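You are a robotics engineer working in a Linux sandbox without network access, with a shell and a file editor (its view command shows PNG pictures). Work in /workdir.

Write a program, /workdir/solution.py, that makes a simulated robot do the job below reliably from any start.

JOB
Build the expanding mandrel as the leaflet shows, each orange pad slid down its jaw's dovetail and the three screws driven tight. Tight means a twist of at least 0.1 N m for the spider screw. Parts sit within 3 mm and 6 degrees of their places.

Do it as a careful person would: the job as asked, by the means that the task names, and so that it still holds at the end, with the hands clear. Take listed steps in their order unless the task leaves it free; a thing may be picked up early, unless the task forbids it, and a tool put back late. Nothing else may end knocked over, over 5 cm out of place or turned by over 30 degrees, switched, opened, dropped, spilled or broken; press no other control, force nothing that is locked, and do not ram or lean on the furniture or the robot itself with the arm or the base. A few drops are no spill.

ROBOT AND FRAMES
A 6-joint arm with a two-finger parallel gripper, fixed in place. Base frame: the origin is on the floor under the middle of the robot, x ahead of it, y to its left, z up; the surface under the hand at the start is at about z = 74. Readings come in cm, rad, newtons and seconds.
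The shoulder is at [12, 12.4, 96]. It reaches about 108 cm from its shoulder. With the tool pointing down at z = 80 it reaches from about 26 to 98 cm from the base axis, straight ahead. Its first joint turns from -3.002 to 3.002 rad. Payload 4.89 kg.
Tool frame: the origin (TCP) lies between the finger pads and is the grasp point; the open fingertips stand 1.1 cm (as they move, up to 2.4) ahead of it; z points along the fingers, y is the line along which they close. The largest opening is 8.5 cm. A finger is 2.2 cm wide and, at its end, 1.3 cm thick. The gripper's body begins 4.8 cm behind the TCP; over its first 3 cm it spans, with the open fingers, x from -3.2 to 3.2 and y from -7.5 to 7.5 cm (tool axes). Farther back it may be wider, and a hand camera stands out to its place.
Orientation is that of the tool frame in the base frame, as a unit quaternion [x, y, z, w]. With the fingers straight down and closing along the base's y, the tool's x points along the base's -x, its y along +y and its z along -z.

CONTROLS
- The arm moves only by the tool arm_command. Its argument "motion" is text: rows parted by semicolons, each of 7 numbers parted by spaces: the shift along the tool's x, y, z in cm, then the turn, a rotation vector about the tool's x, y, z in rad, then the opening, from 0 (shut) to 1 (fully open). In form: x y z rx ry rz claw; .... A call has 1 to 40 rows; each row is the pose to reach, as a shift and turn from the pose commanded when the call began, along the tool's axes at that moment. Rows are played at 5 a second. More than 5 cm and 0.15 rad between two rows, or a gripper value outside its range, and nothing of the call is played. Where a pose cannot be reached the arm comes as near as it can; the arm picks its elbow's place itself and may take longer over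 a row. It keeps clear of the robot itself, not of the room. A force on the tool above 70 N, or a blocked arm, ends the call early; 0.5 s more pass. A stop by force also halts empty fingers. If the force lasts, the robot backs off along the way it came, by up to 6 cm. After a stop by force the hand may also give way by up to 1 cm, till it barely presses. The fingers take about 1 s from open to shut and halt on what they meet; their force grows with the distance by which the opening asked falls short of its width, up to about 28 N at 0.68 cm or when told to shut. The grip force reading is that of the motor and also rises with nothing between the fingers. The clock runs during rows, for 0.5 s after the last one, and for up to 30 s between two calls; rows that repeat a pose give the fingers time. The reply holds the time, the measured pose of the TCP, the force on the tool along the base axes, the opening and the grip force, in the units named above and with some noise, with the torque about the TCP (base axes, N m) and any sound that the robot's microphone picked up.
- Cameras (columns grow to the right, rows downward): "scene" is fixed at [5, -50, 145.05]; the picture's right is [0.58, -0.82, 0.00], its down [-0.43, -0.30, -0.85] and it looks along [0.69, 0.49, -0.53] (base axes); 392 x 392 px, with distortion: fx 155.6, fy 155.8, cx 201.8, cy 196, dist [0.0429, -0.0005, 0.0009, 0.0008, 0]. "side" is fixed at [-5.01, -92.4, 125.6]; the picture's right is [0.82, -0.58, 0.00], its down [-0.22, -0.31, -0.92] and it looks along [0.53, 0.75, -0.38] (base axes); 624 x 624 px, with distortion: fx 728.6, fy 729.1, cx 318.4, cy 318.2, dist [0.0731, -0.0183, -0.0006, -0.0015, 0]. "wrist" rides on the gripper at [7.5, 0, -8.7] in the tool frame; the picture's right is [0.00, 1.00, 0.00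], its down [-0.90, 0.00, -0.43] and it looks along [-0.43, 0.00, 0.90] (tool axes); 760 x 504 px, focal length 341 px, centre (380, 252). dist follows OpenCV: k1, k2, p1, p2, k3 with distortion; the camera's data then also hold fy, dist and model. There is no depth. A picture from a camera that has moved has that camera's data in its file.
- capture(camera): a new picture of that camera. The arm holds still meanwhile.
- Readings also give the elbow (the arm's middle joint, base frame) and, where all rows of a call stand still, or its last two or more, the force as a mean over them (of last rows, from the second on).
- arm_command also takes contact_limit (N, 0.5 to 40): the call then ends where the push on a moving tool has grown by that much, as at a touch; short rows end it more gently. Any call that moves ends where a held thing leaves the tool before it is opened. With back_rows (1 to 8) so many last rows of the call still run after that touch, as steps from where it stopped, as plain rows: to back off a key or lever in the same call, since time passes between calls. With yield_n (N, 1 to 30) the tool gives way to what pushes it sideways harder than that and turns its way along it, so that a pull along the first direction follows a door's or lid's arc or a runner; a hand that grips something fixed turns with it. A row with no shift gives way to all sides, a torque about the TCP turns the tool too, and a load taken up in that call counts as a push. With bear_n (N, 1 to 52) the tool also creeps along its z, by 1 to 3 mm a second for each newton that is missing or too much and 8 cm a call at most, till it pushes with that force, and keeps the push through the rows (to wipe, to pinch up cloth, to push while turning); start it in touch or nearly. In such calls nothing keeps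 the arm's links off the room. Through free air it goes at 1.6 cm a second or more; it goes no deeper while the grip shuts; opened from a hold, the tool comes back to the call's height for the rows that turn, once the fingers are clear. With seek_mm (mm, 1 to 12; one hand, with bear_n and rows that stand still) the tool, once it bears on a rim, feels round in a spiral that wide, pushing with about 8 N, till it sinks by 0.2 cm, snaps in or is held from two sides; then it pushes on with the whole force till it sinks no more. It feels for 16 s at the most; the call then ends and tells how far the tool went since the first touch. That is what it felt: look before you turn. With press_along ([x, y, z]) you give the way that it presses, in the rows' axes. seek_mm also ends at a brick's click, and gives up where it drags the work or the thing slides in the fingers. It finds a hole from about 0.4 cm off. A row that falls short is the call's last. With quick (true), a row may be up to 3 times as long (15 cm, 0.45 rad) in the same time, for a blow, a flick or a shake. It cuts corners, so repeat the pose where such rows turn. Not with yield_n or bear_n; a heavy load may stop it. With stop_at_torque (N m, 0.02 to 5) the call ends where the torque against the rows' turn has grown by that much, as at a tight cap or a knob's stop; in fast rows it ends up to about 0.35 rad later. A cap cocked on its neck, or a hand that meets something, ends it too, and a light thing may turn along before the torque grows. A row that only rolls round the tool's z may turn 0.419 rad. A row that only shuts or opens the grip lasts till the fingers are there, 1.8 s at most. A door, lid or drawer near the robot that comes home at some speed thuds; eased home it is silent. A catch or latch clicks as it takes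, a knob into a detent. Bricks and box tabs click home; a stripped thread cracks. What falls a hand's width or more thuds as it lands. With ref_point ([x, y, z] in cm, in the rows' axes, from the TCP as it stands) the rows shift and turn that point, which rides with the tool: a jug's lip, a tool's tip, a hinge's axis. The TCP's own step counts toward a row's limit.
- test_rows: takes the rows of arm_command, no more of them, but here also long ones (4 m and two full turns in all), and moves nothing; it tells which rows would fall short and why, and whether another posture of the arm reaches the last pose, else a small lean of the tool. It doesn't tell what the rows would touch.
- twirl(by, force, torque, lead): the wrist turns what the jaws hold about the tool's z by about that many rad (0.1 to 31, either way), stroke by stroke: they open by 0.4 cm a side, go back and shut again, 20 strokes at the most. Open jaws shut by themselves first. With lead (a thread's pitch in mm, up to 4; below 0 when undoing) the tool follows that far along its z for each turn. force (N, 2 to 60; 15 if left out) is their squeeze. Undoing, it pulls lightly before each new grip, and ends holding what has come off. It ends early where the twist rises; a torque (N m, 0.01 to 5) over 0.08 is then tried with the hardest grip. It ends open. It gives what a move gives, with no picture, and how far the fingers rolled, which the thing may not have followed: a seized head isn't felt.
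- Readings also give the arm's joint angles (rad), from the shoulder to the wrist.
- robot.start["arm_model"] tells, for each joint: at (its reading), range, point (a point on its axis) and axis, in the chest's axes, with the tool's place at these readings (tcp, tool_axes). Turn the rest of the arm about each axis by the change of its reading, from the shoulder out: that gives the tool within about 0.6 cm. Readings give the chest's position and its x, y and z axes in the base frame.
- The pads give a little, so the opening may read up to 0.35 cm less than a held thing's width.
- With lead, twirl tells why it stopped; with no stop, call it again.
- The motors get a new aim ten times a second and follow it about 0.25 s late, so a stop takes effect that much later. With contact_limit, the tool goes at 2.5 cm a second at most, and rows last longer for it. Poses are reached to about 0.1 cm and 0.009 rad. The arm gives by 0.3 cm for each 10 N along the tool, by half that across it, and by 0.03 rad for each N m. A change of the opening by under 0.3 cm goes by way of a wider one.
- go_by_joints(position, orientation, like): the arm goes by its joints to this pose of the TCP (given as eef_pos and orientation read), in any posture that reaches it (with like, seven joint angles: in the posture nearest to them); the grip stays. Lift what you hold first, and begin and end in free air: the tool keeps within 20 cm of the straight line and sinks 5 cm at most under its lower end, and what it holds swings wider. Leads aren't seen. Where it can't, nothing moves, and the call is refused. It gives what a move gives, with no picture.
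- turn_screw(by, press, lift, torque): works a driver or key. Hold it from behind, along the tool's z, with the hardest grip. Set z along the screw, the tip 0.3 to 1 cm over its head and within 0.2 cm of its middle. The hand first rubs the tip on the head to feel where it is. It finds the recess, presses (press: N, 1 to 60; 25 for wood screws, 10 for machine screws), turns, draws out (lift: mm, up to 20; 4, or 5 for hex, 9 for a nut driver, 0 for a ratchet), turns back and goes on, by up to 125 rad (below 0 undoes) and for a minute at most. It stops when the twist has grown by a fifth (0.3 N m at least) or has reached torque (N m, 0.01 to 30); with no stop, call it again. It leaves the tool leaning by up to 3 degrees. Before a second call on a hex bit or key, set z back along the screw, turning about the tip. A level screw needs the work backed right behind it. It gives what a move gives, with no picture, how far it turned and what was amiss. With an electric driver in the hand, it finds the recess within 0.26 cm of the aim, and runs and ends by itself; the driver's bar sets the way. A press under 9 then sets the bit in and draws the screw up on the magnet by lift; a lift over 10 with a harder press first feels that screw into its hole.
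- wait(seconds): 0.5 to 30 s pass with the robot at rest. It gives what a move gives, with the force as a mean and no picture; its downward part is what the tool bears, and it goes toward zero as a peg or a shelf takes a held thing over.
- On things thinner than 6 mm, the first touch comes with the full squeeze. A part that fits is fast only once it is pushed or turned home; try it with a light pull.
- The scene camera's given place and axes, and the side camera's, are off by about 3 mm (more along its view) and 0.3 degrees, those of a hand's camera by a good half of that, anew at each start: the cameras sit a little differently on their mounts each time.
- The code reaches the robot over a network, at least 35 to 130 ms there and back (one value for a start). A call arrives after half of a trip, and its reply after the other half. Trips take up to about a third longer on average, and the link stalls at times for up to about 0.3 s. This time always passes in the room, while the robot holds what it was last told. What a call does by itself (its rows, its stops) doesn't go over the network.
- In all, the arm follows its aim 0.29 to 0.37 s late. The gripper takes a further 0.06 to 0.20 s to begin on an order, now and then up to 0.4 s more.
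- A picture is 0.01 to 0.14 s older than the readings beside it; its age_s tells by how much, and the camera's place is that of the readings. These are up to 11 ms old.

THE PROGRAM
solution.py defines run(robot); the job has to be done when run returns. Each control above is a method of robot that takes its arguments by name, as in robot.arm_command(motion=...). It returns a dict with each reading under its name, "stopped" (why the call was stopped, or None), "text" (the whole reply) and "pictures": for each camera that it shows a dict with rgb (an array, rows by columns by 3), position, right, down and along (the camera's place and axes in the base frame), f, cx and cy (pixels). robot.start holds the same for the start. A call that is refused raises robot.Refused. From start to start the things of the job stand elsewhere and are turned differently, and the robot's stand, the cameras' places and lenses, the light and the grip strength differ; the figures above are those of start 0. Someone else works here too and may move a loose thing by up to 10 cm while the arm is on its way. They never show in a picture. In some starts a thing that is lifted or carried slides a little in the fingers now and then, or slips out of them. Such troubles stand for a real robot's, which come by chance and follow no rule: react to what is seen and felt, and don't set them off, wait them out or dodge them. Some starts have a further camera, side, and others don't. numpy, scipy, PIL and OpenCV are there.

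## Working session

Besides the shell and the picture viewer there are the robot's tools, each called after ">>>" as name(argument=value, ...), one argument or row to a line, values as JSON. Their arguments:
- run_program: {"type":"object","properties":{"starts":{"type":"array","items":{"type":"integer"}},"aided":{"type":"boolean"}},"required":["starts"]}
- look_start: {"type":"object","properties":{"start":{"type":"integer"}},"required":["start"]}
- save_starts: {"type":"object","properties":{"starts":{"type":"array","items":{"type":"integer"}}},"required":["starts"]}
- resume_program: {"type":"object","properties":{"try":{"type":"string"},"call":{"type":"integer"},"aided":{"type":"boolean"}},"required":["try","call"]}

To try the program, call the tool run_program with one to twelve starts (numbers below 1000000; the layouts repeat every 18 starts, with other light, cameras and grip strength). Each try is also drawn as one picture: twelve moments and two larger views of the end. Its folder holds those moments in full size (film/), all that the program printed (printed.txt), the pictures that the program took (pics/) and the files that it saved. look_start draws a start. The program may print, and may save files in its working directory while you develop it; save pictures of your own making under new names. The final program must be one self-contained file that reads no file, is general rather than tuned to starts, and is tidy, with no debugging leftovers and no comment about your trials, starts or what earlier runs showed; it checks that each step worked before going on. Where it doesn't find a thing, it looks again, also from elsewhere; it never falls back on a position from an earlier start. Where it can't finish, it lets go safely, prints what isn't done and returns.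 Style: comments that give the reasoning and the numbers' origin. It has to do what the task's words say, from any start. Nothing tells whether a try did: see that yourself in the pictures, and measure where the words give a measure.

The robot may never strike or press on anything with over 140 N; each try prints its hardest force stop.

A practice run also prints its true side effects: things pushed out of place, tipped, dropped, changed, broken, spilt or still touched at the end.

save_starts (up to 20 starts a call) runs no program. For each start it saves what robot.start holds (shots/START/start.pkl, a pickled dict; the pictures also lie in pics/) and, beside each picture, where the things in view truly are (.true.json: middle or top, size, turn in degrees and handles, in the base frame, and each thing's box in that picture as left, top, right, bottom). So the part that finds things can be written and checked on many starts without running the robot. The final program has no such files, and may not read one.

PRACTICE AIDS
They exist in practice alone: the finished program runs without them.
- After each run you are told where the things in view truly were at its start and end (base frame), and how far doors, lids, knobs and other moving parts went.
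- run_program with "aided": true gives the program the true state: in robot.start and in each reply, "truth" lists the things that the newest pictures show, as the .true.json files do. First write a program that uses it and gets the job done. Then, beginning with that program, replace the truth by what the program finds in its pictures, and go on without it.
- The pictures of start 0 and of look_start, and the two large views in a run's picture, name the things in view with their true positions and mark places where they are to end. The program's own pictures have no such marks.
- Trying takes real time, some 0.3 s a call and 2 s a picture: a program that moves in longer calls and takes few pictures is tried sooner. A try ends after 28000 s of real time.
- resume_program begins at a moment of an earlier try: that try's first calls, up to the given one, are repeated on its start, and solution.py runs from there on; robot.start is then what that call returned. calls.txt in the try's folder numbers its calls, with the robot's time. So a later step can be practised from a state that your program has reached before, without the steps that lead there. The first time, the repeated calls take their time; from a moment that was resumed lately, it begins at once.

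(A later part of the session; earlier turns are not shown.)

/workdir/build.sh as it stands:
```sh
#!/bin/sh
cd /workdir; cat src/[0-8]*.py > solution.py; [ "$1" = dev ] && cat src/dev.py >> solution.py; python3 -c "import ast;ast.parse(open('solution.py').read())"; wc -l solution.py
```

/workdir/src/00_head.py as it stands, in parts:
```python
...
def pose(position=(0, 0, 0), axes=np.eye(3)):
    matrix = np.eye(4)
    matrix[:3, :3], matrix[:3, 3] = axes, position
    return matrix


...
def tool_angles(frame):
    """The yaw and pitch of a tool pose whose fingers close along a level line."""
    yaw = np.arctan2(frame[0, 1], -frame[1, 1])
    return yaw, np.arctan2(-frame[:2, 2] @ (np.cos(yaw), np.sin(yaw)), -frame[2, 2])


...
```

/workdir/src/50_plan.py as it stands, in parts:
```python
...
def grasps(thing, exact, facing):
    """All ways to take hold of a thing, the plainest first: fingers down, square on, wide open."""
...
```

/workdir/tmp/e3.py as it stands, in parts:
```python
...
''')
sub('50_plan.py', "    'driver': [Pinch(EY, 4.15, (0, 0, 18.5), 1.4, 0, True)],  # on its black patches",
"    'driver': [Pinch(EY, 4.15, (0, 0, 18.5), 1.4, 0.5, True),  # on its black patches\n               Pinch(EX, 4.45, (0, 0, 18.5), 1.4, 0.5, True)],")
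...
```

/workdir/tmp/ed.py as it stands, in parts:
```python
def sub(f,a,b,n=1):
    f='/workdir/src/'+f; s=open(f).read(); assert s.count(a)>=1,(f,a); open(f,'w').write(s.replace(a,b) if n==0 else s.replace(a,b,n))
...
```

```bash
cd /workdir; cat src/50_plan*; cat src/dev.py
```

```text
# ---------------------------------------------------------------------------------------------
# Planning paths and grasps
# ---------------------------------------------------------------------------------------------

# A way to pinch a thing, in its own frame. The fingers close along `axis` (None: any line across
# its z) on `spot`, which lies `bite` behind their tips; no tip may go lower than `floor` over
# what the thing stands on. Only an `exact` pinch leaves it known well enough to be fitted.
Pinch = namedtuple('Pinch', 'axis width spot bite floor exact')
PINCHES = {
    'spring': [Pinch(None, 2.4, (0, 0, 1.2), 0.4, 0.15, True)],
    # A jaw's exact pinch is shallow, or the gripper's outer links would land on the posts.
    'jaw': [Pinch(EY, 2.4, (-0.15, 0, 3.55), 0.6, 0.15, True),
            Pinch(EY, 2.4, (-0.2, 0, 2.4), 0.9, 0.15, False),
            Pinch(EX, 4.1, (0, 0, 2.6), 0.5, 0.15, False)],
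    'pad': [Pinch(EY, 4.2, (-0.1, 0, 2.4), 0.8, 0.15, True),
            Pinch(EX, 2.0, (0, 0, 2.1), 0.8, 0.15, False)],
    'cone': [Pinch(None, 3.55, (0, 0, 3.2), 0.7, 2.45, True)],
    'spider': [Pinch(None, 3.5, (0, 0, 1.35), 0.6, EYE + 0.15, True)],
    'screw': [Pinch(None, 1.08, (0, 0, 1.6), 0.35, 0.08, True)],
    'driver': [Pinch(EY, 4.15, (0, 0, 18.5), 1.4, 0.5, True),  # on its black patches
               Pinch(EX, 4.45, (0, 0, 18.5), 1.4, 0.5, True)],
}

AMPLE = 0.45  # room round the hand that covers all errors of pictures, models and arm
PITCHES = np.r_[-12:-5:1.5, -4:5, 6:13:1.5] / 10

# `held` is the thing in the tool's frame once the fingers have shut.
Grasp = namedtuple('Grasp', 'cost tool opening width held')
Plan = namedtuple('Plan', 'thing grasp places')


def grasps(thing, exact, facing):
    """All ways to take hold of a thing, the plainest first: fingers down, square on, wide open."""
    found, axes, stand = [], thing.pose[:3, :3], apply(thing.pose, thing.shape.corners)[:, 2].min()
    for pinch in PINCHES[thing.kind]:
        if pinch.axis is None and abs(axes[2, 2]) > 0.9:
            lines = [(yaw, 0.0) for yaw in np.arange(24) * np.pi / 12]
        else:
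            line = unit(np.cross(UP, axes[:, 2])) if pinch.axis is None else axes @ pinch.axis
            if abs(line[2]) > 0.3 or exact and not pinch.exact:
                continue
            # Fingers that close a little askew swing the thing square, which widens the choice.
            lines = list(product(np.arctan2(line[0], -line[1]) + np.array([0, np.pi]),
                                 (0.0,) if exact else np.arange(-2, 3) * 0.25))
        spot = apply(thing.pose, pinch.spot)
        for (yaw, skew), pitch in product(lines, PITCHES):
            frame, reach = tool_axes(yaw + skew, pitch), tip_depth(pinch.width) - pinch.bite
            squared = pose(spot, turn(skew * UP)) @ shifted(thing.pose, -spot)
            for aside in (0.0, -0.5, 0.5, -0.78, 0.78):
                tool = pose(spot - frame @ (aside, 0, reach), frame)
                lowest = apply(tool, (np.sign(-frame[2, 0]) * 1.1, 0, reach + pinch.bite))[2]
                tool = shifted(tool, max(0.0, stand + pinch.floor - lowest) * UP)
                x, _, z = apply(inverse(tool), spot)
                if abs(x) < 0.85 and z < reach + pinch.bite - 0.2:  # the spot is still on the pads
                    cost = (2 * abs(pitch) + 4 * abs(skew) + 2.2 * aside ** 2
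                            + 0.5 * (pinch.axis is EX) + 0.05 * abs(wrap(yaw - facing)))
                    held = thing.at(inverse(tool) @ squared)
                    found += [Grasp(cost + extra, tool, pinch.width + slack + 4 * abs(skew),
                                    pinch.width, held) for slack, extra in ((1.3, 0), (0.6, 0.7))]
    return sorted(found, key=lambda grasp: grasp.cost)


class Room:
    """Tells how much room the hand, what it holds and the arm have among things and a floor."""

    def __init__(self, arm, things, floor=TABLE):
        self.arm, self.things, self.floor = arm, things, floor
        self.points = [apply(thing.pose, thing.shape.skeleton) for thing in things]
        self.low = np.array([points.min(0) for points in self.points]).reshape(-1, 3)
        self.high = np.array([points.max(0) for points in self.points]).reshape(-1, 3)

    def _near(self, points, reach):
        """Pairs of a thing's number and those of the points that come within reach of its box."""
        close = ((points.min(0) < self.high + reach) & (points.max(0) > self.low - reach)).all(1)
        for k in np.flatnonzero(close):
            near = ((points < self.high[k] + reach) & (points > self.low[k] - reach)).all(1)
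            yield k, points[near]

    def _depth(self, k, points):
        thing = self.things[k]
        return thing.shape.clearance(apply(inverse(thing.pose), points)).min(initial=np.inf)

    def clearance(self, tool, opening, held=None, enough=1.5):
        """The least gap, up to `enough`; below zero if something is hit or out of reach."""
        posture = self.arm.posture(tool)
        if posture is None:
            return -1.0
        links, girth = posture[1], 6.0  # the joints' housings have a radius of up to 5.5 cm
        least = min(enough, links[:, 2].min() - TABLE - girth,
                    *[self._depth(k, near) - girth for k, near in self._near(links, girth + enough)])
        bodies = [(tool, hand_shape(round(min(opening, FULLY_OPEN), 1)))]
        for frame, shape in bodies + ([(tool @ held.pose, held.shape)] if held else []):
            points = apply(frame, shape.skeleton)
            # The fingertips are meant to come down to the bench; nothing else is.
            tips = shape.skeleton[:, 2] > (0.4 if shape is bodies[0][1] else np.inf)
            least = min(least, (points[:, 2] + 0.5 * tips).min() - self.floor)
            for k, near in self._near(points, enough):
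                if least < 0:
                    break
                local = apply(inverse(frame), self.points[k])
                local = local[((local > shape.corners.min(0) - least)
                               & (local < shape.corners.max(0) + least)).all(1)]
                least = min(least, self._depth(k, near), shape.clearance(local).min(initial=np.inf))
        return least

    def way_down(self, tool, opening, least):
        """The hand's clearance on the last 6 cm straight down to a pose, given up under `least`."""
        room = 1.0
        for height in np.arange(0, 6.1, 1.0):
            room = min(room, self.clearance(shifted(tool, height * UP), opening, None, room))
            if room < least:
                break
        return room

    def hover(self, tool, opening, held=None):
        """The lowest pose straight over this one that has ample room, or else the roomiest."""
        best, most = tool, -1.0
        for height in np.arange(1.5, 20, 0.75):
            above = shifted(tool, height * UP)
            room = self.clearance(above, opening, held)
            if room > most + 0.1:
                best, most = above, room
            if most > 1.3 or self.arm.posture(above) is None:
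                break
        return best

    def _is_free(self, corners, opening, held, margin):
        for start, goal in zip(corners, corners[1:]):
            poses = self.arm.sweep(start, goal, 1.5)
            postures = [self.arm.posture(frame) for frame in poses]
            if any(posture is None for posture in postures) or abs(
                    np.diff([posture[0] for posture in postures], axis=0)).max(initial=0) > 0.35:
                return False
            if any(self.clearance(frame, opening, held, margin) < margin for frame in poses):
                return False
        return True

    def _raised(self, tool, height, inward, upright):
        """The pose at a travel height, drawn in toward the robot as far as the reach demands."""
        bearing, radius, z, yaw, pitch = self.arm.stance(tool)
        for closer in np.arange(inward, 50, 2.0):
            raised = self.arm.tool_at(bearing, max(radius - closer, 38), max(z, height), yaw,
                                      0 if upright else pitch)
            if self.arm.posture(raised) is not None:
                return raised
        return tool

    def _over(self, start, goal, is_free):
        """Up, across and down, as low as may be so that a slip does little harm."""
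        for inward, height in product((0, 15), np.arange(TABLE + 6, TABLE + 46, 3.0)):
            corners = [start, self._raised(start, height, 0, False)]
            if inward:
                corners += [self._raised(frame, height, inward, True) for frame in (start, goal)]
            corners += [self._raised(goal, height, 0, False), goal]
            if is_free(corners):
                return corners
        return None

    def _way_out(self, tool, is_free):
        """Out of a tight spot toward the robot, by a best-first search in small steps."""
        origin, steps = self.arm.stance(tool), np.array([0.04, 3, 3, 0.3, 0.15])
        queue, tried = [(0.0, 0, (0,) * 5, [tool])], set()
        while queue and len(tried) < 600:
            _, _, node, corners = heapq.heappop(queue)
            if node not in tried and (tried.add(node) or is_free(corners[-2:])):
                if origin[1] + steps[1] * node[1] < 58:  # nearer than driver and leaflet
                    return corners
                for k, move in enumerate(np.vstack([np.eye(5, dtype=int), -np.eye(5, dtype=int)])):
                    new = node + move
                    heapq.heappush(queue, (new[1] + 0.3 * abs(new).sum(), 10 * len(tried) + k, tuple(new),
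                                           corners + [self.arm.tool_at(*(origin + steps * new))]))
        return None

    def route(self, start, goal, opening, held=None):
        """The corners of a free path; None if there is none."""
        def is_free(path):
            return self._is_free(path, opening, held, margin)

        ends = min(self.clearance(frame, opening, held) for frame in (start, goal))
        margin = np.clip(ends - 0.2, 0.1, 1.2)
        corners = self._over(start, goal, is_free)
        if corners is None:
            margin = min(margin, 0.6)
            back = self._way_out(goal, is_free)
            out = back and self._way_out(start, is_free)
            across = out and self._over(out[-1], back[-1], is_free)
            if not across:
                return None
            corners, rest = [start], out + across + back[::-1]
            while rest:  # cut out the corners that aren't needed
                k = next((k for k in range(min(len(rest) - 1, 8), 0, -1)
                          if is_free([corners[-1], rest[k]])), 0)
                corners, rest = corners + [rest[k]], rest[k + 1:]
        return [b for a, b in zip(corners, corners[1:]) if abs(a - b).max() > 0.02] or [goal]


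def plan_move(arm, things, thing, choices, exact, least=0.03):
    """The plainest grasp with which a thing can be taken to one place out of each choice.

    A place is a pose of the thing. The first plan with 0.45 cm of room round the fingers is
    taken; failing that, the roomiest with 0.12 cm, which is what pictures and arm are good to.
    """
    others = Room(arm, [other for other in things if other is not thing])
    itself, best, most = Room(arm, [thing]), None, 0.12
    for grasp in grasps(thing, exact, tool_angles(arm.aim)[0]):
        if most > AMPLE or best and grasp.cost > best.grasp.cost + 1.5:
            break
        room = others.way_down(grasp.tool, grasp.opening, most)
        if room > most and itself.way_down(grasp.tool, grasp.opening, 0.1) >= 0.1:
            places = [best_place(others, grasp, places, least) for places in choices]
            if all(place is not None for place in places):
                best, most = Plan(thing, grasp, places), room + 0.05
    return best


def best_place(room, grasp, places, least):
    """Of the places with room for the hand, that with least tilt, stretch and roll of the wrist."""
    options, roll = [], room.arm.posture(grasp.tool)[0][5]
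    for place in places:
        tool = place @ inverse(grasp.held.pose)
        posture = room.arm.posture(tool) if abs(tool[2, 1]) < 0.02 else None
        if posture is not None:
            bend, new_roll = posture[0][[2, 5]]
            options.append((6 * tool[2, 2] - 3 * min(bend, 0.6) + abs(new_roll - roll) / 3
                            + 5 * max(abs(new_roll) - 2.7, 0), place, tool))
    options.sort(key=lambda option: option[0])
    return next((place for _, place, tool in options[:12]
                 if room.way_down(tool, release_gap(grasp), least) >= least), None)


def release_gap(grasp):
    """Enough to let go; the fingers then still pass between a jaw and the posts."""
    return grasp.width + 0.45




# ======================= DEV HOOKS (not in the final program) =======================
import pickle as _pk, time as _tm, traceback as _tb
np.set_printoptions(suppress=True, precision=2, linewidth=200)
_LOG = open('log.txt', 'w'); _S = {'n': 0, 'depth': 0, 'job': None, 'truth': None}
def _log(*a):
    j = _S['job']; print('%5.0f' % (j.arm.reply['t'] if j else 0), ' ' * _S['depth'], *a, file=_LOG, flush=True)
def _yaw(p): return np.degrees(np.arctan2(p[1, 0], p[0, 0]))
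def _fmt(x):
    if isinstance(x, Thing): return '<%s %s y%.1f r%d s%.0f>' % (x.kind, x.pose[:3, 3], _yaw(x.pose), x.rest, x.sight)
    if isinstance(x, Plan): return 'Plan(%s cost%.1f open%.1f pitch%.1f)' % (x.thing.kind, x.grasp.cost, x.grasp.opening, tool_angles(x.grasp.tool)[1])
    if isinstance(x, np.ndarray) and x.shape == (4, 4): return '%s' % x[:3, 3]
    if isinstance(x, View): return 'pic%d' % x.n
    if isinstance(x, (bool, np.bool_, str, float, int, type(None))): return '%.2f' % x if isinstance(x, float) else str(x)
    return '.'
def _wrap(cls, name, before=True):
    f = getattr(cls, name)
    def g(self, *a, **k):
        if before: _log('>', name, *map(_fmt, a))
        _S['depth'] += 1
        try: r = f(self, *a, **k)
        finally: _S['depth'] -= 1
        _log('<', name, *([] if before else map(_fmt, a)), '=', _fmt(r)); return r
    setattr(cls, name, g)
for _n in ('try_part', 'search_bench', 'plan_detour', 'set_down', 'recover', 'drive', 'stand_driver', 'find_driver'): _wrap(Job, _n)
for _n in ('examine', 'take', 'is_in_place', 'insert', 'confirm', 'press_home', 'find_recess'): _wrap(Job, _n, False)
def _state(w): return {'fixed': [(k, t.pose.copy()) for k, t in w.fixed.items()], 'fitted': [(t.kind, t.pose.copy()) for t in w.fitted],
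                       'loose': [(t.kind, t.pose.copy(), t.rest, t.sight) for t in w.loose], 'bare': np.packbits(w.bare)}
def _picture(self):
    r = self.robot.capture(camera='wrist'); p = r['pictures']['wrist']; _S['n'] += 1; _S['truth'] = r.get('truth')
    _pk.dump({'picture': dict(p, rgb=cv2.imencode('.png', p['rgb'])[1]), 'truth': r.get('truth'), 'gap': self.arm.gap, 'tool': self.arm.tool, 'error': self.mount_error, 'tint': self.tint, 'world': _state(self.world),
              'held': self.held and (self.held.held.kind, self.held.held.pose)}, open('p%03d.pkl' % _S['n'], 'wb'))
    v = View(p, self.free_pixels(self.arm.gap), self.mount_error, self.tint); v.n = _S['n']; _log('pic', v.n, self.arm.tool[:3, 3], np.array(tool_angles(self.arm.tool))); return v
Job.picture = _picture
_play = Arm.play
_LIMIT = 1900
def _p(self, poses, **o):
    if self.reply['t'] - self.robot.start['t'] > _LIMIT: raise RuntimeError('dev time limit')
    r = _play(self, poses, **o); rep = self.reply
    extra = [l for l in rep['text'].split('\n') if 'reach' in l or 'sound' in l or 'heard' in l]
    if not r or extra: _log('stop', self.tool[:3, 3], 'goal', poses[-1][:3, 3], rep['contact_force'], 'gap', self.gap, (rep['stopped'] or '')[:(22 if "row's line" in (rep['stopped'] or '') else 150)], extra or '')
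    return r
Arm.play = _p
_drive = Arm.drive
def _d(self, *a):
    r = _drive(self, *a); _log('drove', self.tool[:3, 3], self.reply['contact_force'], self.reply['ft_torque'], self.reply['stopped'], [l for l in self.reply['text'].split('\n') if 'sound' in l or 'heard' in l]); return r
Arm.drive = _d
_see = World.see
def _s(self, view):
    old = {id(t): _fmt(t) for t in self.loose}; t0 = _tm.process_time(); _see(self, view); new = {id(t): _fmt(t) for t in self.loose}
    _log('see %.1fs' % (_tm.process_time() - t0), *['+' + s for k, s in new.items() if k not in old], *['-' + s for k, s in old.items() if k not in new])
World.see = _s
_fit = fit
def fit(view, thing, *a, **k):
    import sys
    p = thing.pose; r = _fit(view, thing, *a, **k); who = sys._getframe(1).f_code.co_name
    if who not in ('search', '<listcomp>', 'see_in_hand'): _log('fit', who, _fmt(thing), 'moved', thing.pose[:3, 3] - p[:3, 3], '%.1fdeg' % np.degrees(angle_between(p, thing.pose)), 'sup %.2f' % r)
    return r
_pm = plan_move
def plan_move(arm, things, thing, *a):
    t0 = _tm.process_time(); r = _pm(arm, things, thing, *a); _log('plan', _fmt(thing), _fmt(r), '%.1fs' % (_tm.process_time() - t0)); return r
_ff = Job.find_fixtures
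def _f(self):
    _ff(self); _log('fixtures', self.mount_error * (1, 1, 1, 1e3, 1e3, 1e3), *map(_fmt, self.world.fixed.values()))
Job.find_fixtures = _f
_route = Room.route
def _r(self, *a):
    t0 = _tm.process_time(); r = _route(self, *a); dt = _tm.process_time() - t0
    if r is None or dt > 1.5: _log('route', a[0][:3, 3], a[1][:3, 3], r and len(r), '%.1fs' % dt)
    return r
Room.route = _r
_init = Job.__init__
def _i(self, robot): _init(self, robot); _S['job'] = self
Job.__init__ = _i
_run = run
def run(robot):
    try: _run(robot)
    except Exception: _log(_tb.format_exc()); print(_tb.format_exc()[-600:])
    j = _S['job']; _log('end cpu %.0f' % _tm.process_time(), j.mount_error * (1, 1, 1, 1e3, 1e3, 1e3), *map(_fmt, j.world.things())); _LOG.close()
```

```bash
cd /workdir; sed -n 1,300p src/60_job*
```

```text
# ---------------------------------------------------------------------------------------------
# The job
# ---------------------------------------------------------------------------------------------

SPRING_DROP = 0.8  # the spring is let go this high, or the gripper's palm would meet the spindle
# For each kind: how far over its seat it first meets anything, and how far over its seat it may
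# be let go. Spring and cone slide down the spindle by themselves once they are well onto it.
SEATING = {'spring': (SPINDLE - PLATE - SPRING_DROP, 3.0), 'jaw': (RIM - PLATE, 0.25),
           'pad': (3.4, 1.7), 'cone': (6.3, 3.0), 'spider': (SPINDLE - POST, 0.3),
           'screw': (0.8, 0.5), 'driver': (HOLDER - 0.5, 1.5)}
# Shifts in a part's own x and y by which it feels for an opening; the fits have 0.1 cm of play.
NUDGES = np.array([(0, 0), (0.12, 0), (-0.12, 0), (0, 0.1), (0, -0.1),
                   (0.24, 0), (-0.24, 0), (0, 0.2), (0, -0.2)])
# Where the bit feels for a screw's recess, which takes it from within 0.18 cm.
PROBES = np.vstack([np.zeros(3), circle(0.15, 0, sides=4), np.zeros(3), circle(0.3, 0, sides=6)])
PUSH = 8.0  # overcomes the friction of a sliding fit; from 10 N on a part tips in the fingers
PAD_OFFSET = 2.55  # from a jaw's middle to its pad's, with the groove clear of the rail's top
SCREW_SET, BIT_HOME = POST - 0.18, POST + EYE + 0.02  # a started screw's tip; the bit in a tight one
HEAD_TOP = 0.9  # how far over BIT_HOME the bit is when it rests on top of a started screw
TALLEST_PART = 4.3


class Job:
    def __init__(self, robot):
        self.robot, self.arm, self.world = robot, Arm(robot), World()
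        self.lens = robot.start['pictures']['wrist']
        self.mount = inverse(self.arm.tool) @ camera_pose(self.lens)
        self.mount_error, self.tint = np.zeros(6), bench_tint(self.lens)
        self.held = None  # the Grasp of what is in the hand
        self.driver_home = None  # the driver's pose in its block
        self.slack = [0, 1, 2]  # the posts whose screws are yet to be driven

    # ---- Moving and looking -----------------------------------------------------------------

    def airspace(self):
        """Paths stay over the height of a part, as one may have been moved out of sight."""
        return Room(self.arm, self.world.things(), TABLE + TALLEST_PART)

    def hand(self):
        """The hand's opening, and what it holds."""
        return (self.arm.gap, self.held.held) if self.held else (self.arm.opening, None)

    def go(self, goal):
        """Travel to a pose. False, with no move, if there is no free path."""
        corners = self.airspace().route(self.arm.aim, goal, *self.hand())
        if corners is not None:
            self.arm.travel(corners)
        return corners is not None

    def hover(self, tool):
        return self.airspace().hover(tool, *self.hand())

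    def withdraw(self):
        """Straight up, till the hand is clear of everything."""
        if self.airspace().clearance(self.arm.aim, *self.hand()) < 1:
            if not self.arm.rise(self.hover(self.arm.aim)[2, 3] - self.arm.aim[2, 3]):
                raise Stopped(self.arm.reply['stopped'] or 'out of reach')

    def free_pixels(self, gap):
        hand = Thing('hand', pose(), shape=hand_shape(round(min(gap, FULLY_OPEN), 1)))
        return Camera(self.lens, self.mount).unhidden(hand)

    def view(self, picture):
        return View(picture, self.free_pixels(self.arm.gap), self.mount_error, self.tint)

    def picture(self):
        return self.view(self.robot.capture(camera='wrist')['pictures']['wrist'])

    def look(self, points, reach, shun, but=()):
        """A picture of the points from about `reach` cm, and from another side than those shunned.

        The side that it takes is added to `shun`.
        """
        self.withdraw()
        room, things, free = self.airspace(), self.world.things(but), self.free_pixels(self.arm.gap)
        facing, options = tool_angles(self.arm.aim)[0], []
        for veer, pitch, farther in product(np.arange(-5, 7) * np.pi / 6, (0, 0.35, 0.7), (1, 1.3, 1.7)):
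            camera = pose(axes=tool_axes(facing + veer, pitch)) @ self.mount
            ray = camera[:3, :3] @ unit(np.array([0, -0.12, 1]))  # a little over the fingers
            camera[:3, 3] = points.mean(0) - farther * reach * ray
            tool = camera @ inverse(self.mount)
            if self.arm.posture(tool) is not None:
                seen = Camera(self.lens, camera, free).shows(points)
                seen[seen] = ~hidden(things, camera[:3, 3], points[seen])
                # A thing stands out best against the bare bench.
                backed = hidden(things, camera[:3, 3], 1.3 * points[seen] - 0.3 * camera[:3, 3])
                cost = (0.15 * abs(veer) + pitch + 1.5 * farther
                        - (4 * seen.sum() - 0.7 * backed.sum()) / len(points))
                cost += 2 * sum(abs(wrap(facing + veer - yaw)) < 1.3 for yaw in shun)
                options.append((cost, tool))
        for _, tool in sorted(options, key=lambda option: option[0]):
            if min(room.clearance(tool, gap) for gap in (0, 4, FULLY_OPEN)) > 1.2 and self.go(tool):
                shun.append(tool_angles(tool)[0])
                return self.picture()
        return None

    def look_at(self, thing, shun, farther=1.0):
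        points = apply(thing.pose, thing.shape.skeleton)
        upper = points[points[:, 2] > thing.middle[2] - 0.5]
        reach = farther * max(21, 2.8 * thing.shape.radius)  # 21 cm: 16 px to the cm
        return self.look(upper[::len(upper) // 60 + 1], reach, shun, [thing])

    # ---- Finding things ---------------------------------------------------------------------

    def scan(self, veer):
        """Pictures from high over the bench's middle, out to its left end and back to its right.

        The camera looks ahead, so the arm goes only where it has seen the bench go on.
        """
        arm, world, views = self.arm, self.world, []
        height, radii = TABLE + 44, np.arange(30, 121, 5.0)  # well over the driver and the leaflet
        bearing = arm.stance(pose(CELLS[world.inset > 0].mean(0)))[0]
        arm.rise(height - arm.aim[2, 3])
        for side in (1, -1):
            for bearing in bearing + side * 0.45 * np.arange(7):
                line = np.array([arm.tool_at(bearing, r, TABLE, 0, 0)[:3, 3] for r in radii])
                bench = radii[on_map(world.inset, line) > 0]
                if views and (len(bench) < 5 or bench.min() > 80):
                    bearing -= side * 0.45
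                    break
                radius = np.clip(np.median(np.r_[bench, 60]), 48, 74)
                arm.travel([arm.tool_at(bearing, radius, height, bearing - side * veer, -0.1)])
                views.append(self.picture())
                world.map_bench(views[-1])
        return views

    def find_fixtures(self):
        """Find base, driver and leaflet, and calibrate the camera on the base."""
        world, views = self.world, []
        world.map_bench(self.view(self.lens))
        finders = {'base': world.add_base, 'driver': world.add_holder, 'leaflet': world.add_leaflet}
        for veer in (1.7, 2.5, 1.0):
            views += self.scan(veer)
            if all(name in world.fixed or find(views) for name, find in finders.items()):
                break
        else:
            raise Failure(f'the {next(n for n in finders if n not in world.fixed)} is not to be seen')
        # From opposite sides an error of the mount shifts the base opposite ways.
        base, shun = world.fixed['base'], []
        close = [self.look_at(base, shun, farther) for farther in (1.0, 0.75, 1.0, 0.75)]
        close = [view for view in close if view is not None]
        plate, others = Thing('plate', base.pose), [world.fixed['driver']]
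        error = calibrate(close + views, plate, others, self.mount_error)
        base.pose = plate.pose
        world.turn_base(close)
        self.mount_error = calibrate(close + views, base, others, error)
        for view in close + self.measure_holder():
            world.see(view)

    def measure_holder(self):
        """Close pictures of the driver's block from two sides; the bit stands in its middle."""
        holder, driver, shun = self.world.fixed['holder'], self.world.fixed['driver'], []
        views = [view for view in (self.look_at(holder, shun, 1.2) for _ in range(2)) if view]
        others = self.world.things([holder])
        if not views or [fit(views, holder, reach, others) for reach in (2.0, 0.8)][-1] < 0.4:
            raise Failure("the driver's block can't be made out")
        driver.pose = shifted(holder.pose, 0.5 * UP)
        turn_driver(views, driver, 2)
        self.driver_home = driver.pose
        return views

    def search_bench(self, kinds, focus):
        """Look at the stretches not yet seen well, nearest the focus first, till none is missing."""
        world = self.world
        self.withdraw()
        self.arm.opening = FULLY_OPEN  # open fingers hide least
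        within = np.linalg.norm(CELLS[..., :2] - self.arm.shoulder[:2], axis=2) < 108
        nearness = np.exp(-np.linalg.norm(CELLS[..., :2] - focus[:2], axis=2) / 25)
        for sight in (7.5, 11):  # px to the cm; a screw's head is 1.1 cm wide
            shun = []
            for _ in range(25):
                if not set(kinds) & set(world.missing()):
                    return
                unseen = within & (world.inset > 1) & (world.sight < sight) & (world.room_left() > 0.8)
                worth = cv2.GaussianBlur(np.float32(opened(unseen, 2)), (0, 0), 7) * nearness * unseen
                if worth.max() < 1e-3:
                    break
                spot = CELLS.reshape(-1, 3)[worth.argmax()]
                away = np.linalg.norm(CELLS - spot, axis=2)
                points = CELLS[unseen & (away < 140 / sight)] + UP
                view = self.look(points[::len(points) // 150 + 1], 0.72 * self.lens['f'] / sight, shun)
                world.sight[away < 3], shun = np.maximum(world.sight[away < 3], sight), []
                if view is not None:
                    world.see(view)

    def examine(self, thing):
        """Measure a loose thing from close by. False if it isn't there."""
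        shun = []
        for farther in (1.0, 1.2, 1.0):
            view, thing.sight = self.look_at(thing, shun, farther), 0.0
            if view is not None:
                self.world.see(view)
            if thing not in self.world.loose or thing.sight > 0:
                break
        else:
            self.world.loose.remove(thing)
        if thing not in self.world.loose:
            self.world.doubt(thing.middle, 15)  # a thing may be moved by 10 cm
        return thing in self.world.loose

    def choose(self, kind):
        """The next loose part of a kind, after a search if none is known.

        Those nearest the base go first, since the growing mandrel leaves them ever less room.
        """
        world, focus, base = self.world, self.arm.aim[:3, 3], self.world.fixed['base']
        for _ in range(2):
            if not any(thing.kind == kind for thing in world.loose):
                self.search_bench([kind], focus)
            known = [thing for thing in world.loose if thing.kind == kind]
            if known:
                return min(known, key=lambda t: (t.tries, distance(t.pose, base.pose)))
            world.doubt(focus, 200)
        raise Failure(f'a {kind} is not to be found')

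    # ---- Taking and putting -----------------------------------------------------------------

    def is_in_place(self, thing):
        """A last look from over the thing: someone may have moved it meanwhile."""
        view, now = self.picture(), thing.at(thing.pose)
        evidence = self.world.evidence(view, thing.shape.colour, [thing])
        support = fit([view], now, 0.5, self.world.things([thing]))
        spot = PINCHES[thing.kind][0].spot
        return agreement(view, thing, evidence)[1] < 0.35 and (
            support < 0.5 or np.linalg.norm(apply(now.pose, spot) - apply(thing.pose, spot)) < 0.25)

    def take(self, plan):
        """Grip a thing. False, with the hand empty and clear, if that fails."""
        arm, grasp = self.arm, plan.grasp
        arm.opening = grasp.opening
        if not self.go(self.hover(grasp.tool)) or (
                plan.thing in self.world.loose and not self.is_in_place(plan.thing)):
            return False
        arm.come_down(grasp.tool, 0.1)
        # The fingers centre the thing between them; along them it stays where it was.
        short = (inverse(arm.tool) @ grasp.tool)[:3, 3] * (1, 0, 1)
        if np.linalg.norm(short) > 0.3 or abs(arm.grip(0) - grasp.width) > 0.35:
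            arm.grip(grasp.opening)
            self.withdraw()
            return False
        self.held = grasp._replace(width=arm.gap, held=grasp.held.at(shifted(grasp.held.pose, short)))
        self.world.remove(plan.thing)
        return True

    def check_grip(self):
        if self.arm.gap < self.held.width - 0.4:
            raise Stopped('the fingers are empty')

    def carry(self, place):
        """Bring what is held over a place, and return the tool's pose for that place."""
        goal = place @ inverse(self.held.held.pose)
        self.withdraw()
        arrived = self.go(self.hover(goal))
        self.check_grip()
        return goal if arrived else None

    def release(self, place):
        """Let go of what is held, now at that place, and lift the hand clear of it."""
        thing = self.held.held.at(place)
        self.arm.rise(0.05)  # takes the push off
        self.arm.grip(release_gap(self.held))
        self.held = None
        self.world.add(thing)
        self.withdraw()
        return thing

    def insert(self, place):
        """Lower what is held into its place by feel. How far over its seat it ends, or None."""
        arm, held = self.arm, self.held.held
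        entry, slack = SEATING[held.kind]
        goal = self.carry(place)
        if goal is None:
            return None
        arm.come_down(shifted(goal, (entry + 0.3) * UP), point=held.pose[:3, 3])
        for nudge in NUDGES * (2.5 if held.kind == 'driver' else 1):  # its tip is 18 cm from the grip
            aim = shifted(goal, place[:3, :2] @ nudge)
            if any(nudge):
                arm.rise(goal[2, 3] + entry + 0.15 - arm.aim[2, 3])
                arm.slide(shifted(aim, (arm.aim[2, 3] - aim[2, 3]) * UP), 0.15, TOUCH)
            # A long fit is only pushed on once a light touch has found its mouth.
            if entry < 1:
                arm.slide(shifted(aim, -0.4 * UP), 0.1, TOUCH)
            elif arm.slide(shifted(aim, (entry - 0.45) * UP), 0.1, TOUCH):
                arm.slide(shifted(aim, -0.4 * UP), 0.15, PUSH)
            self.check_grip()
            if arm.tool[2, 3] - goal[2, 3] < slack:
                return arm.tool[2, 3] - goal[2, 3]
        return None

    def press_home(self, pad):
        """Push a pad down with the shut fingertips. True if its top is then where it should be."""
        arm = self.arm
        top = apply(pad.pose, (0.3, 0, 3.4 + tip_depth(0)))
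        goal = pose(top, tool_axes(tool_angles(arm.aim)[0]))
        arm.opening = 0.0
        if not self.go(self.hover(shifted(goal, 1.5 * UP))):
            return False
        arm.grip(0)
        arm.slide(shifted(goal, -0.4 * UP), 0.15, PUSH)
        return abs(arm.tool[2, 3] - goal[2, 3]) < 0.25
```

```bash
cd /workdir; sed -n 301,570p src/60_job*
```

```text
    def spots(self, kind, near):
        """Poses at a few free spots on the bench that the arm reaches with ease.

        A part is stood upright; the driver is laid on its side.
        """
        world, shape = self.world, SHAPES[kind]
        rest = shape.rests[kind == 'driver']
        radius = np.linalg.norm(CELLS[..., :2] - self.arm.shoulder[:2], axis=2)
        room = np.minimum(world.room_left(), world.inset) * world.bare
        cost = np.linalg.norm(CELLS - near, axis=2) + 10 * np.maximum(shape.radius + 6 - room, 0)
        cost[(room < 3) | (radius < 45) | (radius > 80)] = np.inf
        places = []
        while len(places) < 36 and np.isfinite(cost.min()):
            spot = CELLS.reshape(-1, 3)[cost.argmin()]
            cost[np.linalg.norm(CELLS - spot, axis=2) < 10] = np.inf
            places += [frame @ rest for frame in spins(pose(spot), 12)
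                       if on_map(room, apply(frame @ rest, shape.skeleton)).min() > 2]
        return places

    def set_down(self, place=None):
        """Put what is held on the bench, at the given place or a free one."""
        arm, kind = self.arm, self.held.held.kind
        for _ in range(3):
            if place is None:
                place = best_place(Room(arm, self.world.things()), self.held._replace(tool=arm.aim),
                                   self.spots(kind, arm.aim[:3, 3]), AMPLE)
            if place is None:
                break
            goal = self.carry(place)
            if goal is not None and arm.slide(shifted(goal, 1.4 * UP), 0.35, TOUCH):
                arm.slide(shifted(goal, -0.6 * UP), 0.12, TOUCH)
                self.check_grip()
                return self.release(place)
            # An early touch: something stands there unseen.
            self.world.bare[np.linalg.norm(CELLS - place[:3, 3], axis=2) < 7] = False
            place = None
        raise Failure(f'there is nowhere to put the {kind} down')

    # ---- The leaflet's steps ----------------------------------------------------------------

    def places(self, kind):
        """The poses that are still open to a part of this kind."""
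        base = self.world.fixed['base'].pose
        places = {
            'spring': spins(base @ level(0, 0, PLATE + SPRING_DROP), 12),
            'jaw': [frame @ level(JAW_RADIUS, 0, PLATE) for frame in spins(base @ level(0, 0, 0, np.pi / 6), 6)],
            'pad': [jaw.pose @ level(PAD_OFFSET, 0, LEDGE) for jaw in self.world.fitted if jaw.kind == 'jaw'],
            'cone': spins(base @ level(0, 0, SPINDLE - SEATING['cone'][0]), 12),
            'spider': spins(base @ level(0, 0, POST), 3),
            'screw': [place for frame in spins(base, 3)
                      for place in spins(frame @ level(POST_RADIUS, 0, SCREW_SET), 24)],
        }[kind]
        return [place for place in places if not any(
            thing.kind == kind and distance(thing.pose, place) < 2 for thing in self.world.fitted)]

    def plan_aside(self, thing, but=()):
        """A plan to put a thing on a free spot, as if the things in `but` were not there."""
        choices = [self.spots(thing.kind, thing.middle)]
        if thing.kind == 'driver':
            choices.append([self.drawn_driver()])
        return plan_move(self.arm, self.world.things(but), thing, choices, thing.kind == 'driver', AMPLE)

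    def plan_detour(self, thing):
        """For a part that can't go straight to its place: put it, or what is in its way, aside."""
        world, plan = self.world, self.plan_aside(thing)
        parts = [other for other in world.loose if other.kind in PARTS and other is not thing]
        for movable in (parts, parts + [t for t in world.fixed.values() if t.kind == 'driver']):
            wish = None if plan else self.plan_aside(thing, movable)
            for other in movable if wish else ():
                room = Room(self.arm, [other], 0).way_down(wish.grasp.tool, wish.grasp.opening, AMPLE)
                if room < AMPLE and not plan and (other not in parts or self.examine(other)):
                    plan = self.plan_aside(other)
        return plan

    def confirm(self, thing):
        """Check in a picture that a part sits within the task's 3 mm and 6 degrees of its place."""
        shun, others = [], self.world.things([thing])
        for _ in range(3):
            view, seen = self.look_at(thing, shun), thing.at(thing.pose)
            if view is not None and fit([view], seen, 0.5, others) > 0.45:
                sits = distance(seen.pose, thing.pose) < 0.3 and (
                    not thing.shape.spin or angle_between(seen.pose, thing.pose) < np.radians(6))
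                if sits:
                    thing.pose = seen.pose
                    return True
        return False

    def try_part(self, kind):
        """One try at fitting a part of this kind. True if one more is then in its place."""
        world, thing = self.world, self.choose(kind)
        thing.tries += 1
        if not self.examine(thing):
            return False
        # A screw can be righted on its way; any other part is first stood up and measured again.
        plan = None if thing.rest and kind != 'screw' else plan_move(
            self.arm, world.things(), thing, [self.places(kind)], True)
        if plan is None:
            if thing.tries > 1:  # the others have had their turn, and may have left more room
                plan = self.plan_detour(thing)
                if plan is not None and self.take(plan):
                    self.set_down(plan.places[0])
            return False
        if not self.take(plan):
            return False
        height = self.insert(plan.places[0])
        if height is None:
            self.set_down()  # it may have slid in the fingers; a new grip puts that right
            return False
        thing = self.release(shifted(plan.places[0], -SPRING_DROP * (kind == 'spring') * UP))
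        world.loose.remove(thing)
        world.fitted.append(thing)
        if (kind != 'pad' or height < 0.2 or self.press_home(thing)) and self.confirm(thing):
            return True
        world.fitted.remove(thing)
        world.doubt(thing.middle, 25)
        return False

    def recover(self):
        """After a move has ended early: note what is lost, get clear, and put down what is held."""
        lost = self.held and self.arm.grip(0) < self.held.width - 0.4 and self.held.held.kind
        if lost:
            self.held = None
            self.world.doubt(self.arm.tool[:3, 3], 30)
        if lost == 'driver':
            self.find_driver()
        self.withdraw()
        if self.held and self.held.held.kind == 'driver':
            self.return_driver()
        elif self.held:
            self.set_down()

    def persist(self, step, is_done, tries, trouble):
        """Repeat a step, with a recovery from each mishap, till its aim is reached."""
        mishap = False
        for _ in range(tries):
            try:
                if mishap:
                    self.recover()
                    mishap = False
                if is_done():
                    return
                step()
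            except Stopped:
                mishap = True
        if mishap or not is_done():
            raise Failure(trouble)

    def fit_parts(self):
        for kind, count in PARTS.items():
            self.persist(lambda: self.try_part(kind),
                         lambda: [thing.kind for thing in self.world.fitted].count(kind) == count,
                         10 + 4 * count, f'a {kind} would not go into its place')

    # ---- The driver -------------------------------------------------------------------------

    def drawn_driver(self):
        """A place that, with the 6 cm of any way down, has the bit clear of the block."""
        return shifted(self.driver_home, 3 * UP)

    def find_driver(self):
        """A driver that slips out early drops back into its block; if not, it counts as missing."""
        world, driver = self.world, Thing('driver', self.driver_home)
        world.add(driver)
        self.arm.grip(FULLY_OPEN)
        view = self.look_at(driver, [])
        if view is None or agreement(view, driver, world.evidence(view, 'yellow', [driver]))[0] < 0.3:
            world.remove(driver)

    def return_driver(self):
        if self.insert(self.driver_home) is None:
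            self.set_down()
        else:
            self.release(self.driver_home)

    def stand_driver(self):
        """Bring a driver that lies on the bench back into its block."""
        driver = self.choose('driver')
        if self.examine(driver):
            choices = [[self.driver_home], [self.drawn_driver()]]
            plan = plan_move(self.arm, self.world.things(), driver, choices, True)
            if plan is not None and self.take(plan):
                self.return_driver()

    def find_recess(self, goal):
        """Touch a screw's head, too lightly to start the driver, till the bit is in the recess.

        The recess is 0.15 to 0.3 cm deep. If the first touch isn't at the height that is due,
        the highest one stands for the head's top: the driver may have slid in the grip.
        """
        arm, tip, heights = self.arm, self.held.held.pose[:3, 3], []
        for probe in (*PROBES, *PROBES):
            aim = shifted(goal, probe)
            arm.come_down(shifted(aim, 1.8 * UP), point=tip)
            arm.slide(shifted(aim, -0.2 * UP), 0.08, 2.0)
            self.check_grip()
            height = (apply(arm.tool, tip) - apply(goal, tip))[2]
            if 0.11 < max(heights, default=HEAD_TOP) - height < 0.36:
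                return True
            heights.append(height)
            arm.rise(goal[2, 3] + 2.4 - arm.aim[2, 3])
        return False

    def drive(self, place):
        """Run one screw home. The driver starts when it is pushed on with more than 6 N."""
        arm, goal = self.arm, self.carry(place)
        for _ in range(3):
            if goal is None or not self.find_recess(goal):
                break
            # A screw runs 0.6 cm to its seat; a twist that comes sooner would be a jam.
            home = max(goal[2, 3] + 0.3, arm.tool[2, 3] - 0.45)
            for _ in range(2):
                # The stop is set at twice the 0.1 N m that the task asks for.
                twisted = arm.drive(apply(arm.tool @ self.held.held.pose, np.zeros(3)), 14, 0.2)
                if twisted and arm.tool[2, 3] < home:
                    return True
            arm.rise(goal[2, 3] + 3 - arm.aim[2, 3])
        return False

    def use_driver(self):
        """One try at driving the slack screws, from the block and back: it centres the bit."""
        world, posts = self.world, list(self.slack)
        if 'driver' not in world.fixed:
            return self.stand_driver()
        frames = spins(world.fixed['base'].pose, 3)
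        choices = [spins(frames[k] @ level(POST_RADIUS, 0, BIT_HOME), 12) for k in posts]
        plan = plan_move(self.arm, world.things(), world.fixed['driver'],
                         choices + [[self.drawn_driver()]], True)
        if plan is None or not self.take(plan):
            self.measure_holder()
            return
        for post, place in zip(posts, plan.places):
            if self.drive(place):
                self.slack.remove(post)
        self.return_driver()

    def build(self):
        self.find_fixtures()
        self.search_bench(PARTS, self.world.fixed['base'].middle)
        self.fit_parts()
        self.persist(self.use_driver, lambda: not self.slack and 'driver' in self.world.fixed,
                     10, 'the screws would not all be driven, and the driver put back')

    def finish(self):
        """Put down what is still held, and leave the hand open high over the work."""
        self.recover()
        bearing, radius, _, yaw, _ = self.arm.stance(self.arm.aim)
        if self.go(self.arm.tool_at(bearing, min(radius, 55), TABLE + 34, yaw, 0)):
            self.arm.grip(FULLY_OPEN)


def run(robot):
    job = Job(robot)
    for step in (job.build, job.finish):
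        try:
            step()
        except (Failure, Stopped, robot.Refused) as trouble:
            print('Stopped:', trouble)
    fitted = [thing.kind for thing in job.world.fitted]
    left = [f'{count - fitted.count(kind)} {kind}(s) not fitted' for kind, count in PARTS.items()
            if fitted.count(kind) < count]
    if job.slack:
        left.append(f'{len(job.slack)} screw(s) not tight')
    if job.driver_home is not None and 'driver' not in job.world.fixed:
        left.append('the driver is not in its block')
    print('Not done: ' + ', '.join(left) if left else 'The mandrel is built and its screws are tight.')
```

```bash
cd /workdir/tmp; cat t12.py; echo ------; cat t22.py; echo ------; cat t24.py; echo -----; cat mkshort.sh; cat sm.sh; cat ed.py; nproc
```

```text
exec(open('t1.py').read())
import re
def pics(run,t0,t1): return [int(l.split()[2]) for l in open(glob.glob(f'/workdir/runs/{run}/log.txt')[0]) if ' pic ' in l and t0<=float(l.split()[0])<=t1]
class FakeRobot:
    start=pickle.load(open('/workdir/shots/0/start.pkl','rb'))
def J(v):
    j=Job(FakeRobot); j.world=Wd(v); j.arm.aim=j.arm.tool=v.d['tool']; j.arm.gap=j.arm.opening=v.d['gap']; return j
------
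exec(open('t12.py').read())
import collections
def case(n):
    if n==14:
        run='022_start14'; v=P(run,pics(run,600,800)[-1]); j=J(v); w=j.world
        w.fixed['leaflet']=Thing('leaflet',level(29.4,103.6,TABLE,np.pi/2)); w.fixed['wall']=Thing('wall',w.fixed['leaflet'].pose)
        w.loose=[x for x in w.loose if x.kind!='jaw']; t=Thing('jaw',level(48.7,94,TABLE,np.radians(-98))); w.loose.append(t)
    else:
        v=P('025_start6',84); j=J(v); w=j.world; t=[x for x in w.loose if x.kind=='screw'][0]
    return v,j,w,t
if __name__=='__main__' and 't22' in sys.argv[0]:
  for n in (6,14):
    v,j,w,t=case(n); things=w.things([w.fixed['driver']])
    if n==6: sheet([draw(v,w.things())],1)
    for exact in (True,False):
        a=time.time(); p=plan_move(j.arm,things,t,[j.places(t.kind) if exact else j.spots(t.kind,t.middle)],exact)
        print(n,exact,'%.1fs'%(time.time()-a),p and (p.grasp.cost,np.round(tool_angles(p.grasp.tool),2),p.grasp.opening,Room(j.arm,[x for x in things if x is not t]).way_down(p.grasp.tool,p.grasp.opening,0)))
    R=Room(j.arm,[x for x in things if x is not t]); out=[]
    for g in grasps(t,False,0):
        if j.arm.posture(g.tool) is not None:
            c=R.clearance(g.tool,g.opening)
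            if c>-.3: out.append((c,R.way_down(g.tool,g.opening,-1),g.cost,*tool_angles(g.tool),g.opening))
    out.sort(key=lambda o:-o[0]); print(np.array(out)[:5])
------
exec(open('t22.py').read())
for n in (6,14):
    v,j,w,t=case(n); d=w.fixed['driver']; l=w.fixed['leaflet']
    d.pose=max(spins(d.pose,2),key=lambda f:f[:3,0]@l.pose[:3,0]); j.driver_home=d.pose; j.examine=lambda t:True
    a=time.time(); p=j.plan_detour(t); print(n,'%.1fs'%(time.time()-a),p and (p.thing.kind,p.grasp.cost,np.round(tool_angles(p.grasp.tool),2),p.places[0][:3,3]))
    tool=p.places[0]@inverse(p.grasp.held.pose); print(' place tool',j.arm.stance(tool),j.arm.posture(tool)[0])
    w.remove(d); j.held=p.grasp; j.arm.gap=4.15; j.arm.aim=p.grasp.tool; h=j.hover(j.arm.aim); a=time.time(); r=j.airspace().route(h,j.hover(tool),*j.hand()); print(' route',h[2,3]-j.arm.aim[2,3],r and np.array([j.arm.stance(c) for c in r]).round(2),'%.1fs'%(time.time()-a))
    j.held=None; d2=d.at(p.places[0]); w.add(d2); print(d2.rest, d2 in w.loose)
    a=time.time(); q=plan_move(j.arm,w.things(),d2,[[j.driver_home],[j.drawn_driver()]],True); print(' back',q and (q.grasp.cost,np.round(tool_angles(q.grasp.tool),2),np.round(tool_angles(j.driver_home@inverse(q.grasp.held.pose)),2)),'%.1fs'%(time.time()-a))
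-----
#!/bin/sh
# mkshort.sh test.py "kinds" : dev build that fits only these kinds, then runs test(j, robot)
cd /workdir; ./build.sh dev; cat >> solution.py <<EOT

def run(robot):
    global PARTS
    j = Job(robot); full = dict(PARTS)
    try:
        j.find_fixtures(); j.search_bench(PARTS, j.world.fixed['base'].middle)
        PARTS = {k: n for k, n in full.items() if k in '$2'.split()}; j.fit_parts(); PARTS = full
        _log('TEST'); test(j, robot)
    except Exception: _log(_tb.format_exc()); print(_tb.format_exc()[-500:])
    _log('end', *map(_fmt, j.world.fixed.values())); _LOG.close()
EOT
cat $1 >> solution.py
#!/bin/sh
# usage: sm.sh 022_start4 -> troubles in the log
grep -E 'left the tool|(examine|take|confirm|press_home|drive|is_in_place).*= False|insert.*= None|has_slid = True|Trace|Error|heard|set_down =|route.*None|plan <.* None|blocked|reach' /workdir/runs/$1/log.txt | sed -E 's/ +/ /g; s/stopped in row [0-9]+: //; s/; the commanded pose is now the measured one//' | cut -c1-${2:-110}
def sub(f,a,b,n=1):
    f='/workdir/src/'+f; s=open(f).read(); assert s.count(a)>=1,(f,a); open(f,'w').write(s.replace(a,b) if n==0 else s.replace(a,b,n))
def between(f,a,b,new):
    f='/workdir/src/'+f; s=open(f).read(); i=s.index(a); j=s.index(b,i) if b else len(s); open(f,'w').write(s[:i]+new+s[j:])
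2
```

```bash
cd /workdir/tmp; cat > e4.py <<'EOF'
from ed import *
sub('50_plan.py','''def grasps(thing, exact, facing):
    """All ways to take hold of a thing, the plainest first: fingers down, square on, wide open."""''','''def grasps(thing, exact, facing, lean):
    """All ways to take hold of a thing, the plainest first: pitched by `lean`, square on, wide open."""''')
sub('50_plan.py','cost = (2 * abs(pitch) + 4','cost = (2 * abs(abs(pitch) - lean) + 4')
sub('50_plan.py','''    for grasp in grasps(thing, exact, tool_angles(arm.aim)[0]):
''','''    # To tip a thing over, the hand leans half of the way at either end; a screw is too flat for that.
    tips = thing.kind != 'screw' and any(abs(p[2, 2] - thing.pose[2, 2]) > 0.5 for p in choices[0][:1])
    for grasp in grasps(thing, exact, tool_angles(arm.aim)[0], 0.75 * tips):
''')
EOF
python3 e4.py; cd ..; ./build.sh dev; cd tmp; python3 t24.py
```

```text
1944 solution.py
6 9.6s ('driver', np.float64(0.0769620392939478), array([-2.36,  0.75]), array([60.487, 40.495, 76.2  ]))
 place tool [ 0.903 72.62  76.763 -1.047 -0.821] [ 0.943  1.049  1.056  1.693  2.303 -0.992]
 route 8.25 [[ 0.9  72.62 95.   -1.05 -0.82]
 [ 0.9  72.62 82.76 -1.05 -0.82]] 0.4s
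1 True
 back (np.float64(0.06551013811214355), array([-1.05, -0.75]), array([-2.36,  0.82])) 0.1s
14 6.8s ('driver', np.float64(0.00018105959224403725), array([-1.57,  0.75]), array([-0.025, 78.   , 76.2  ]))
 place tool [ 1.882 81.945 76.763 -0.    -0.821] [ 1.923  1.296  0.555  1.496  2.328 -1.077]
 route 8.25 [[  1.09  80.44 101.85  -1.57   0.  ]
 [  1.88  66.94  95.     0.     0.  ]
 [  1.88  81.94  95.     0.    -0.82]
 [  1.88  81.94  82.76  -0.    -0.82]] 0.9s
1 True
 back (np.float64(0.07845296141773593), array([3.14, 0.75]), array([ 1.57, -0.82])) 0.1s
```

```bash
cd /workdir; sed -i 's/^_LIMIT = 1900/_LIMIT = 2300/' src/dev.py; ./build.sh dev
```

```text
1944 solution.py
```

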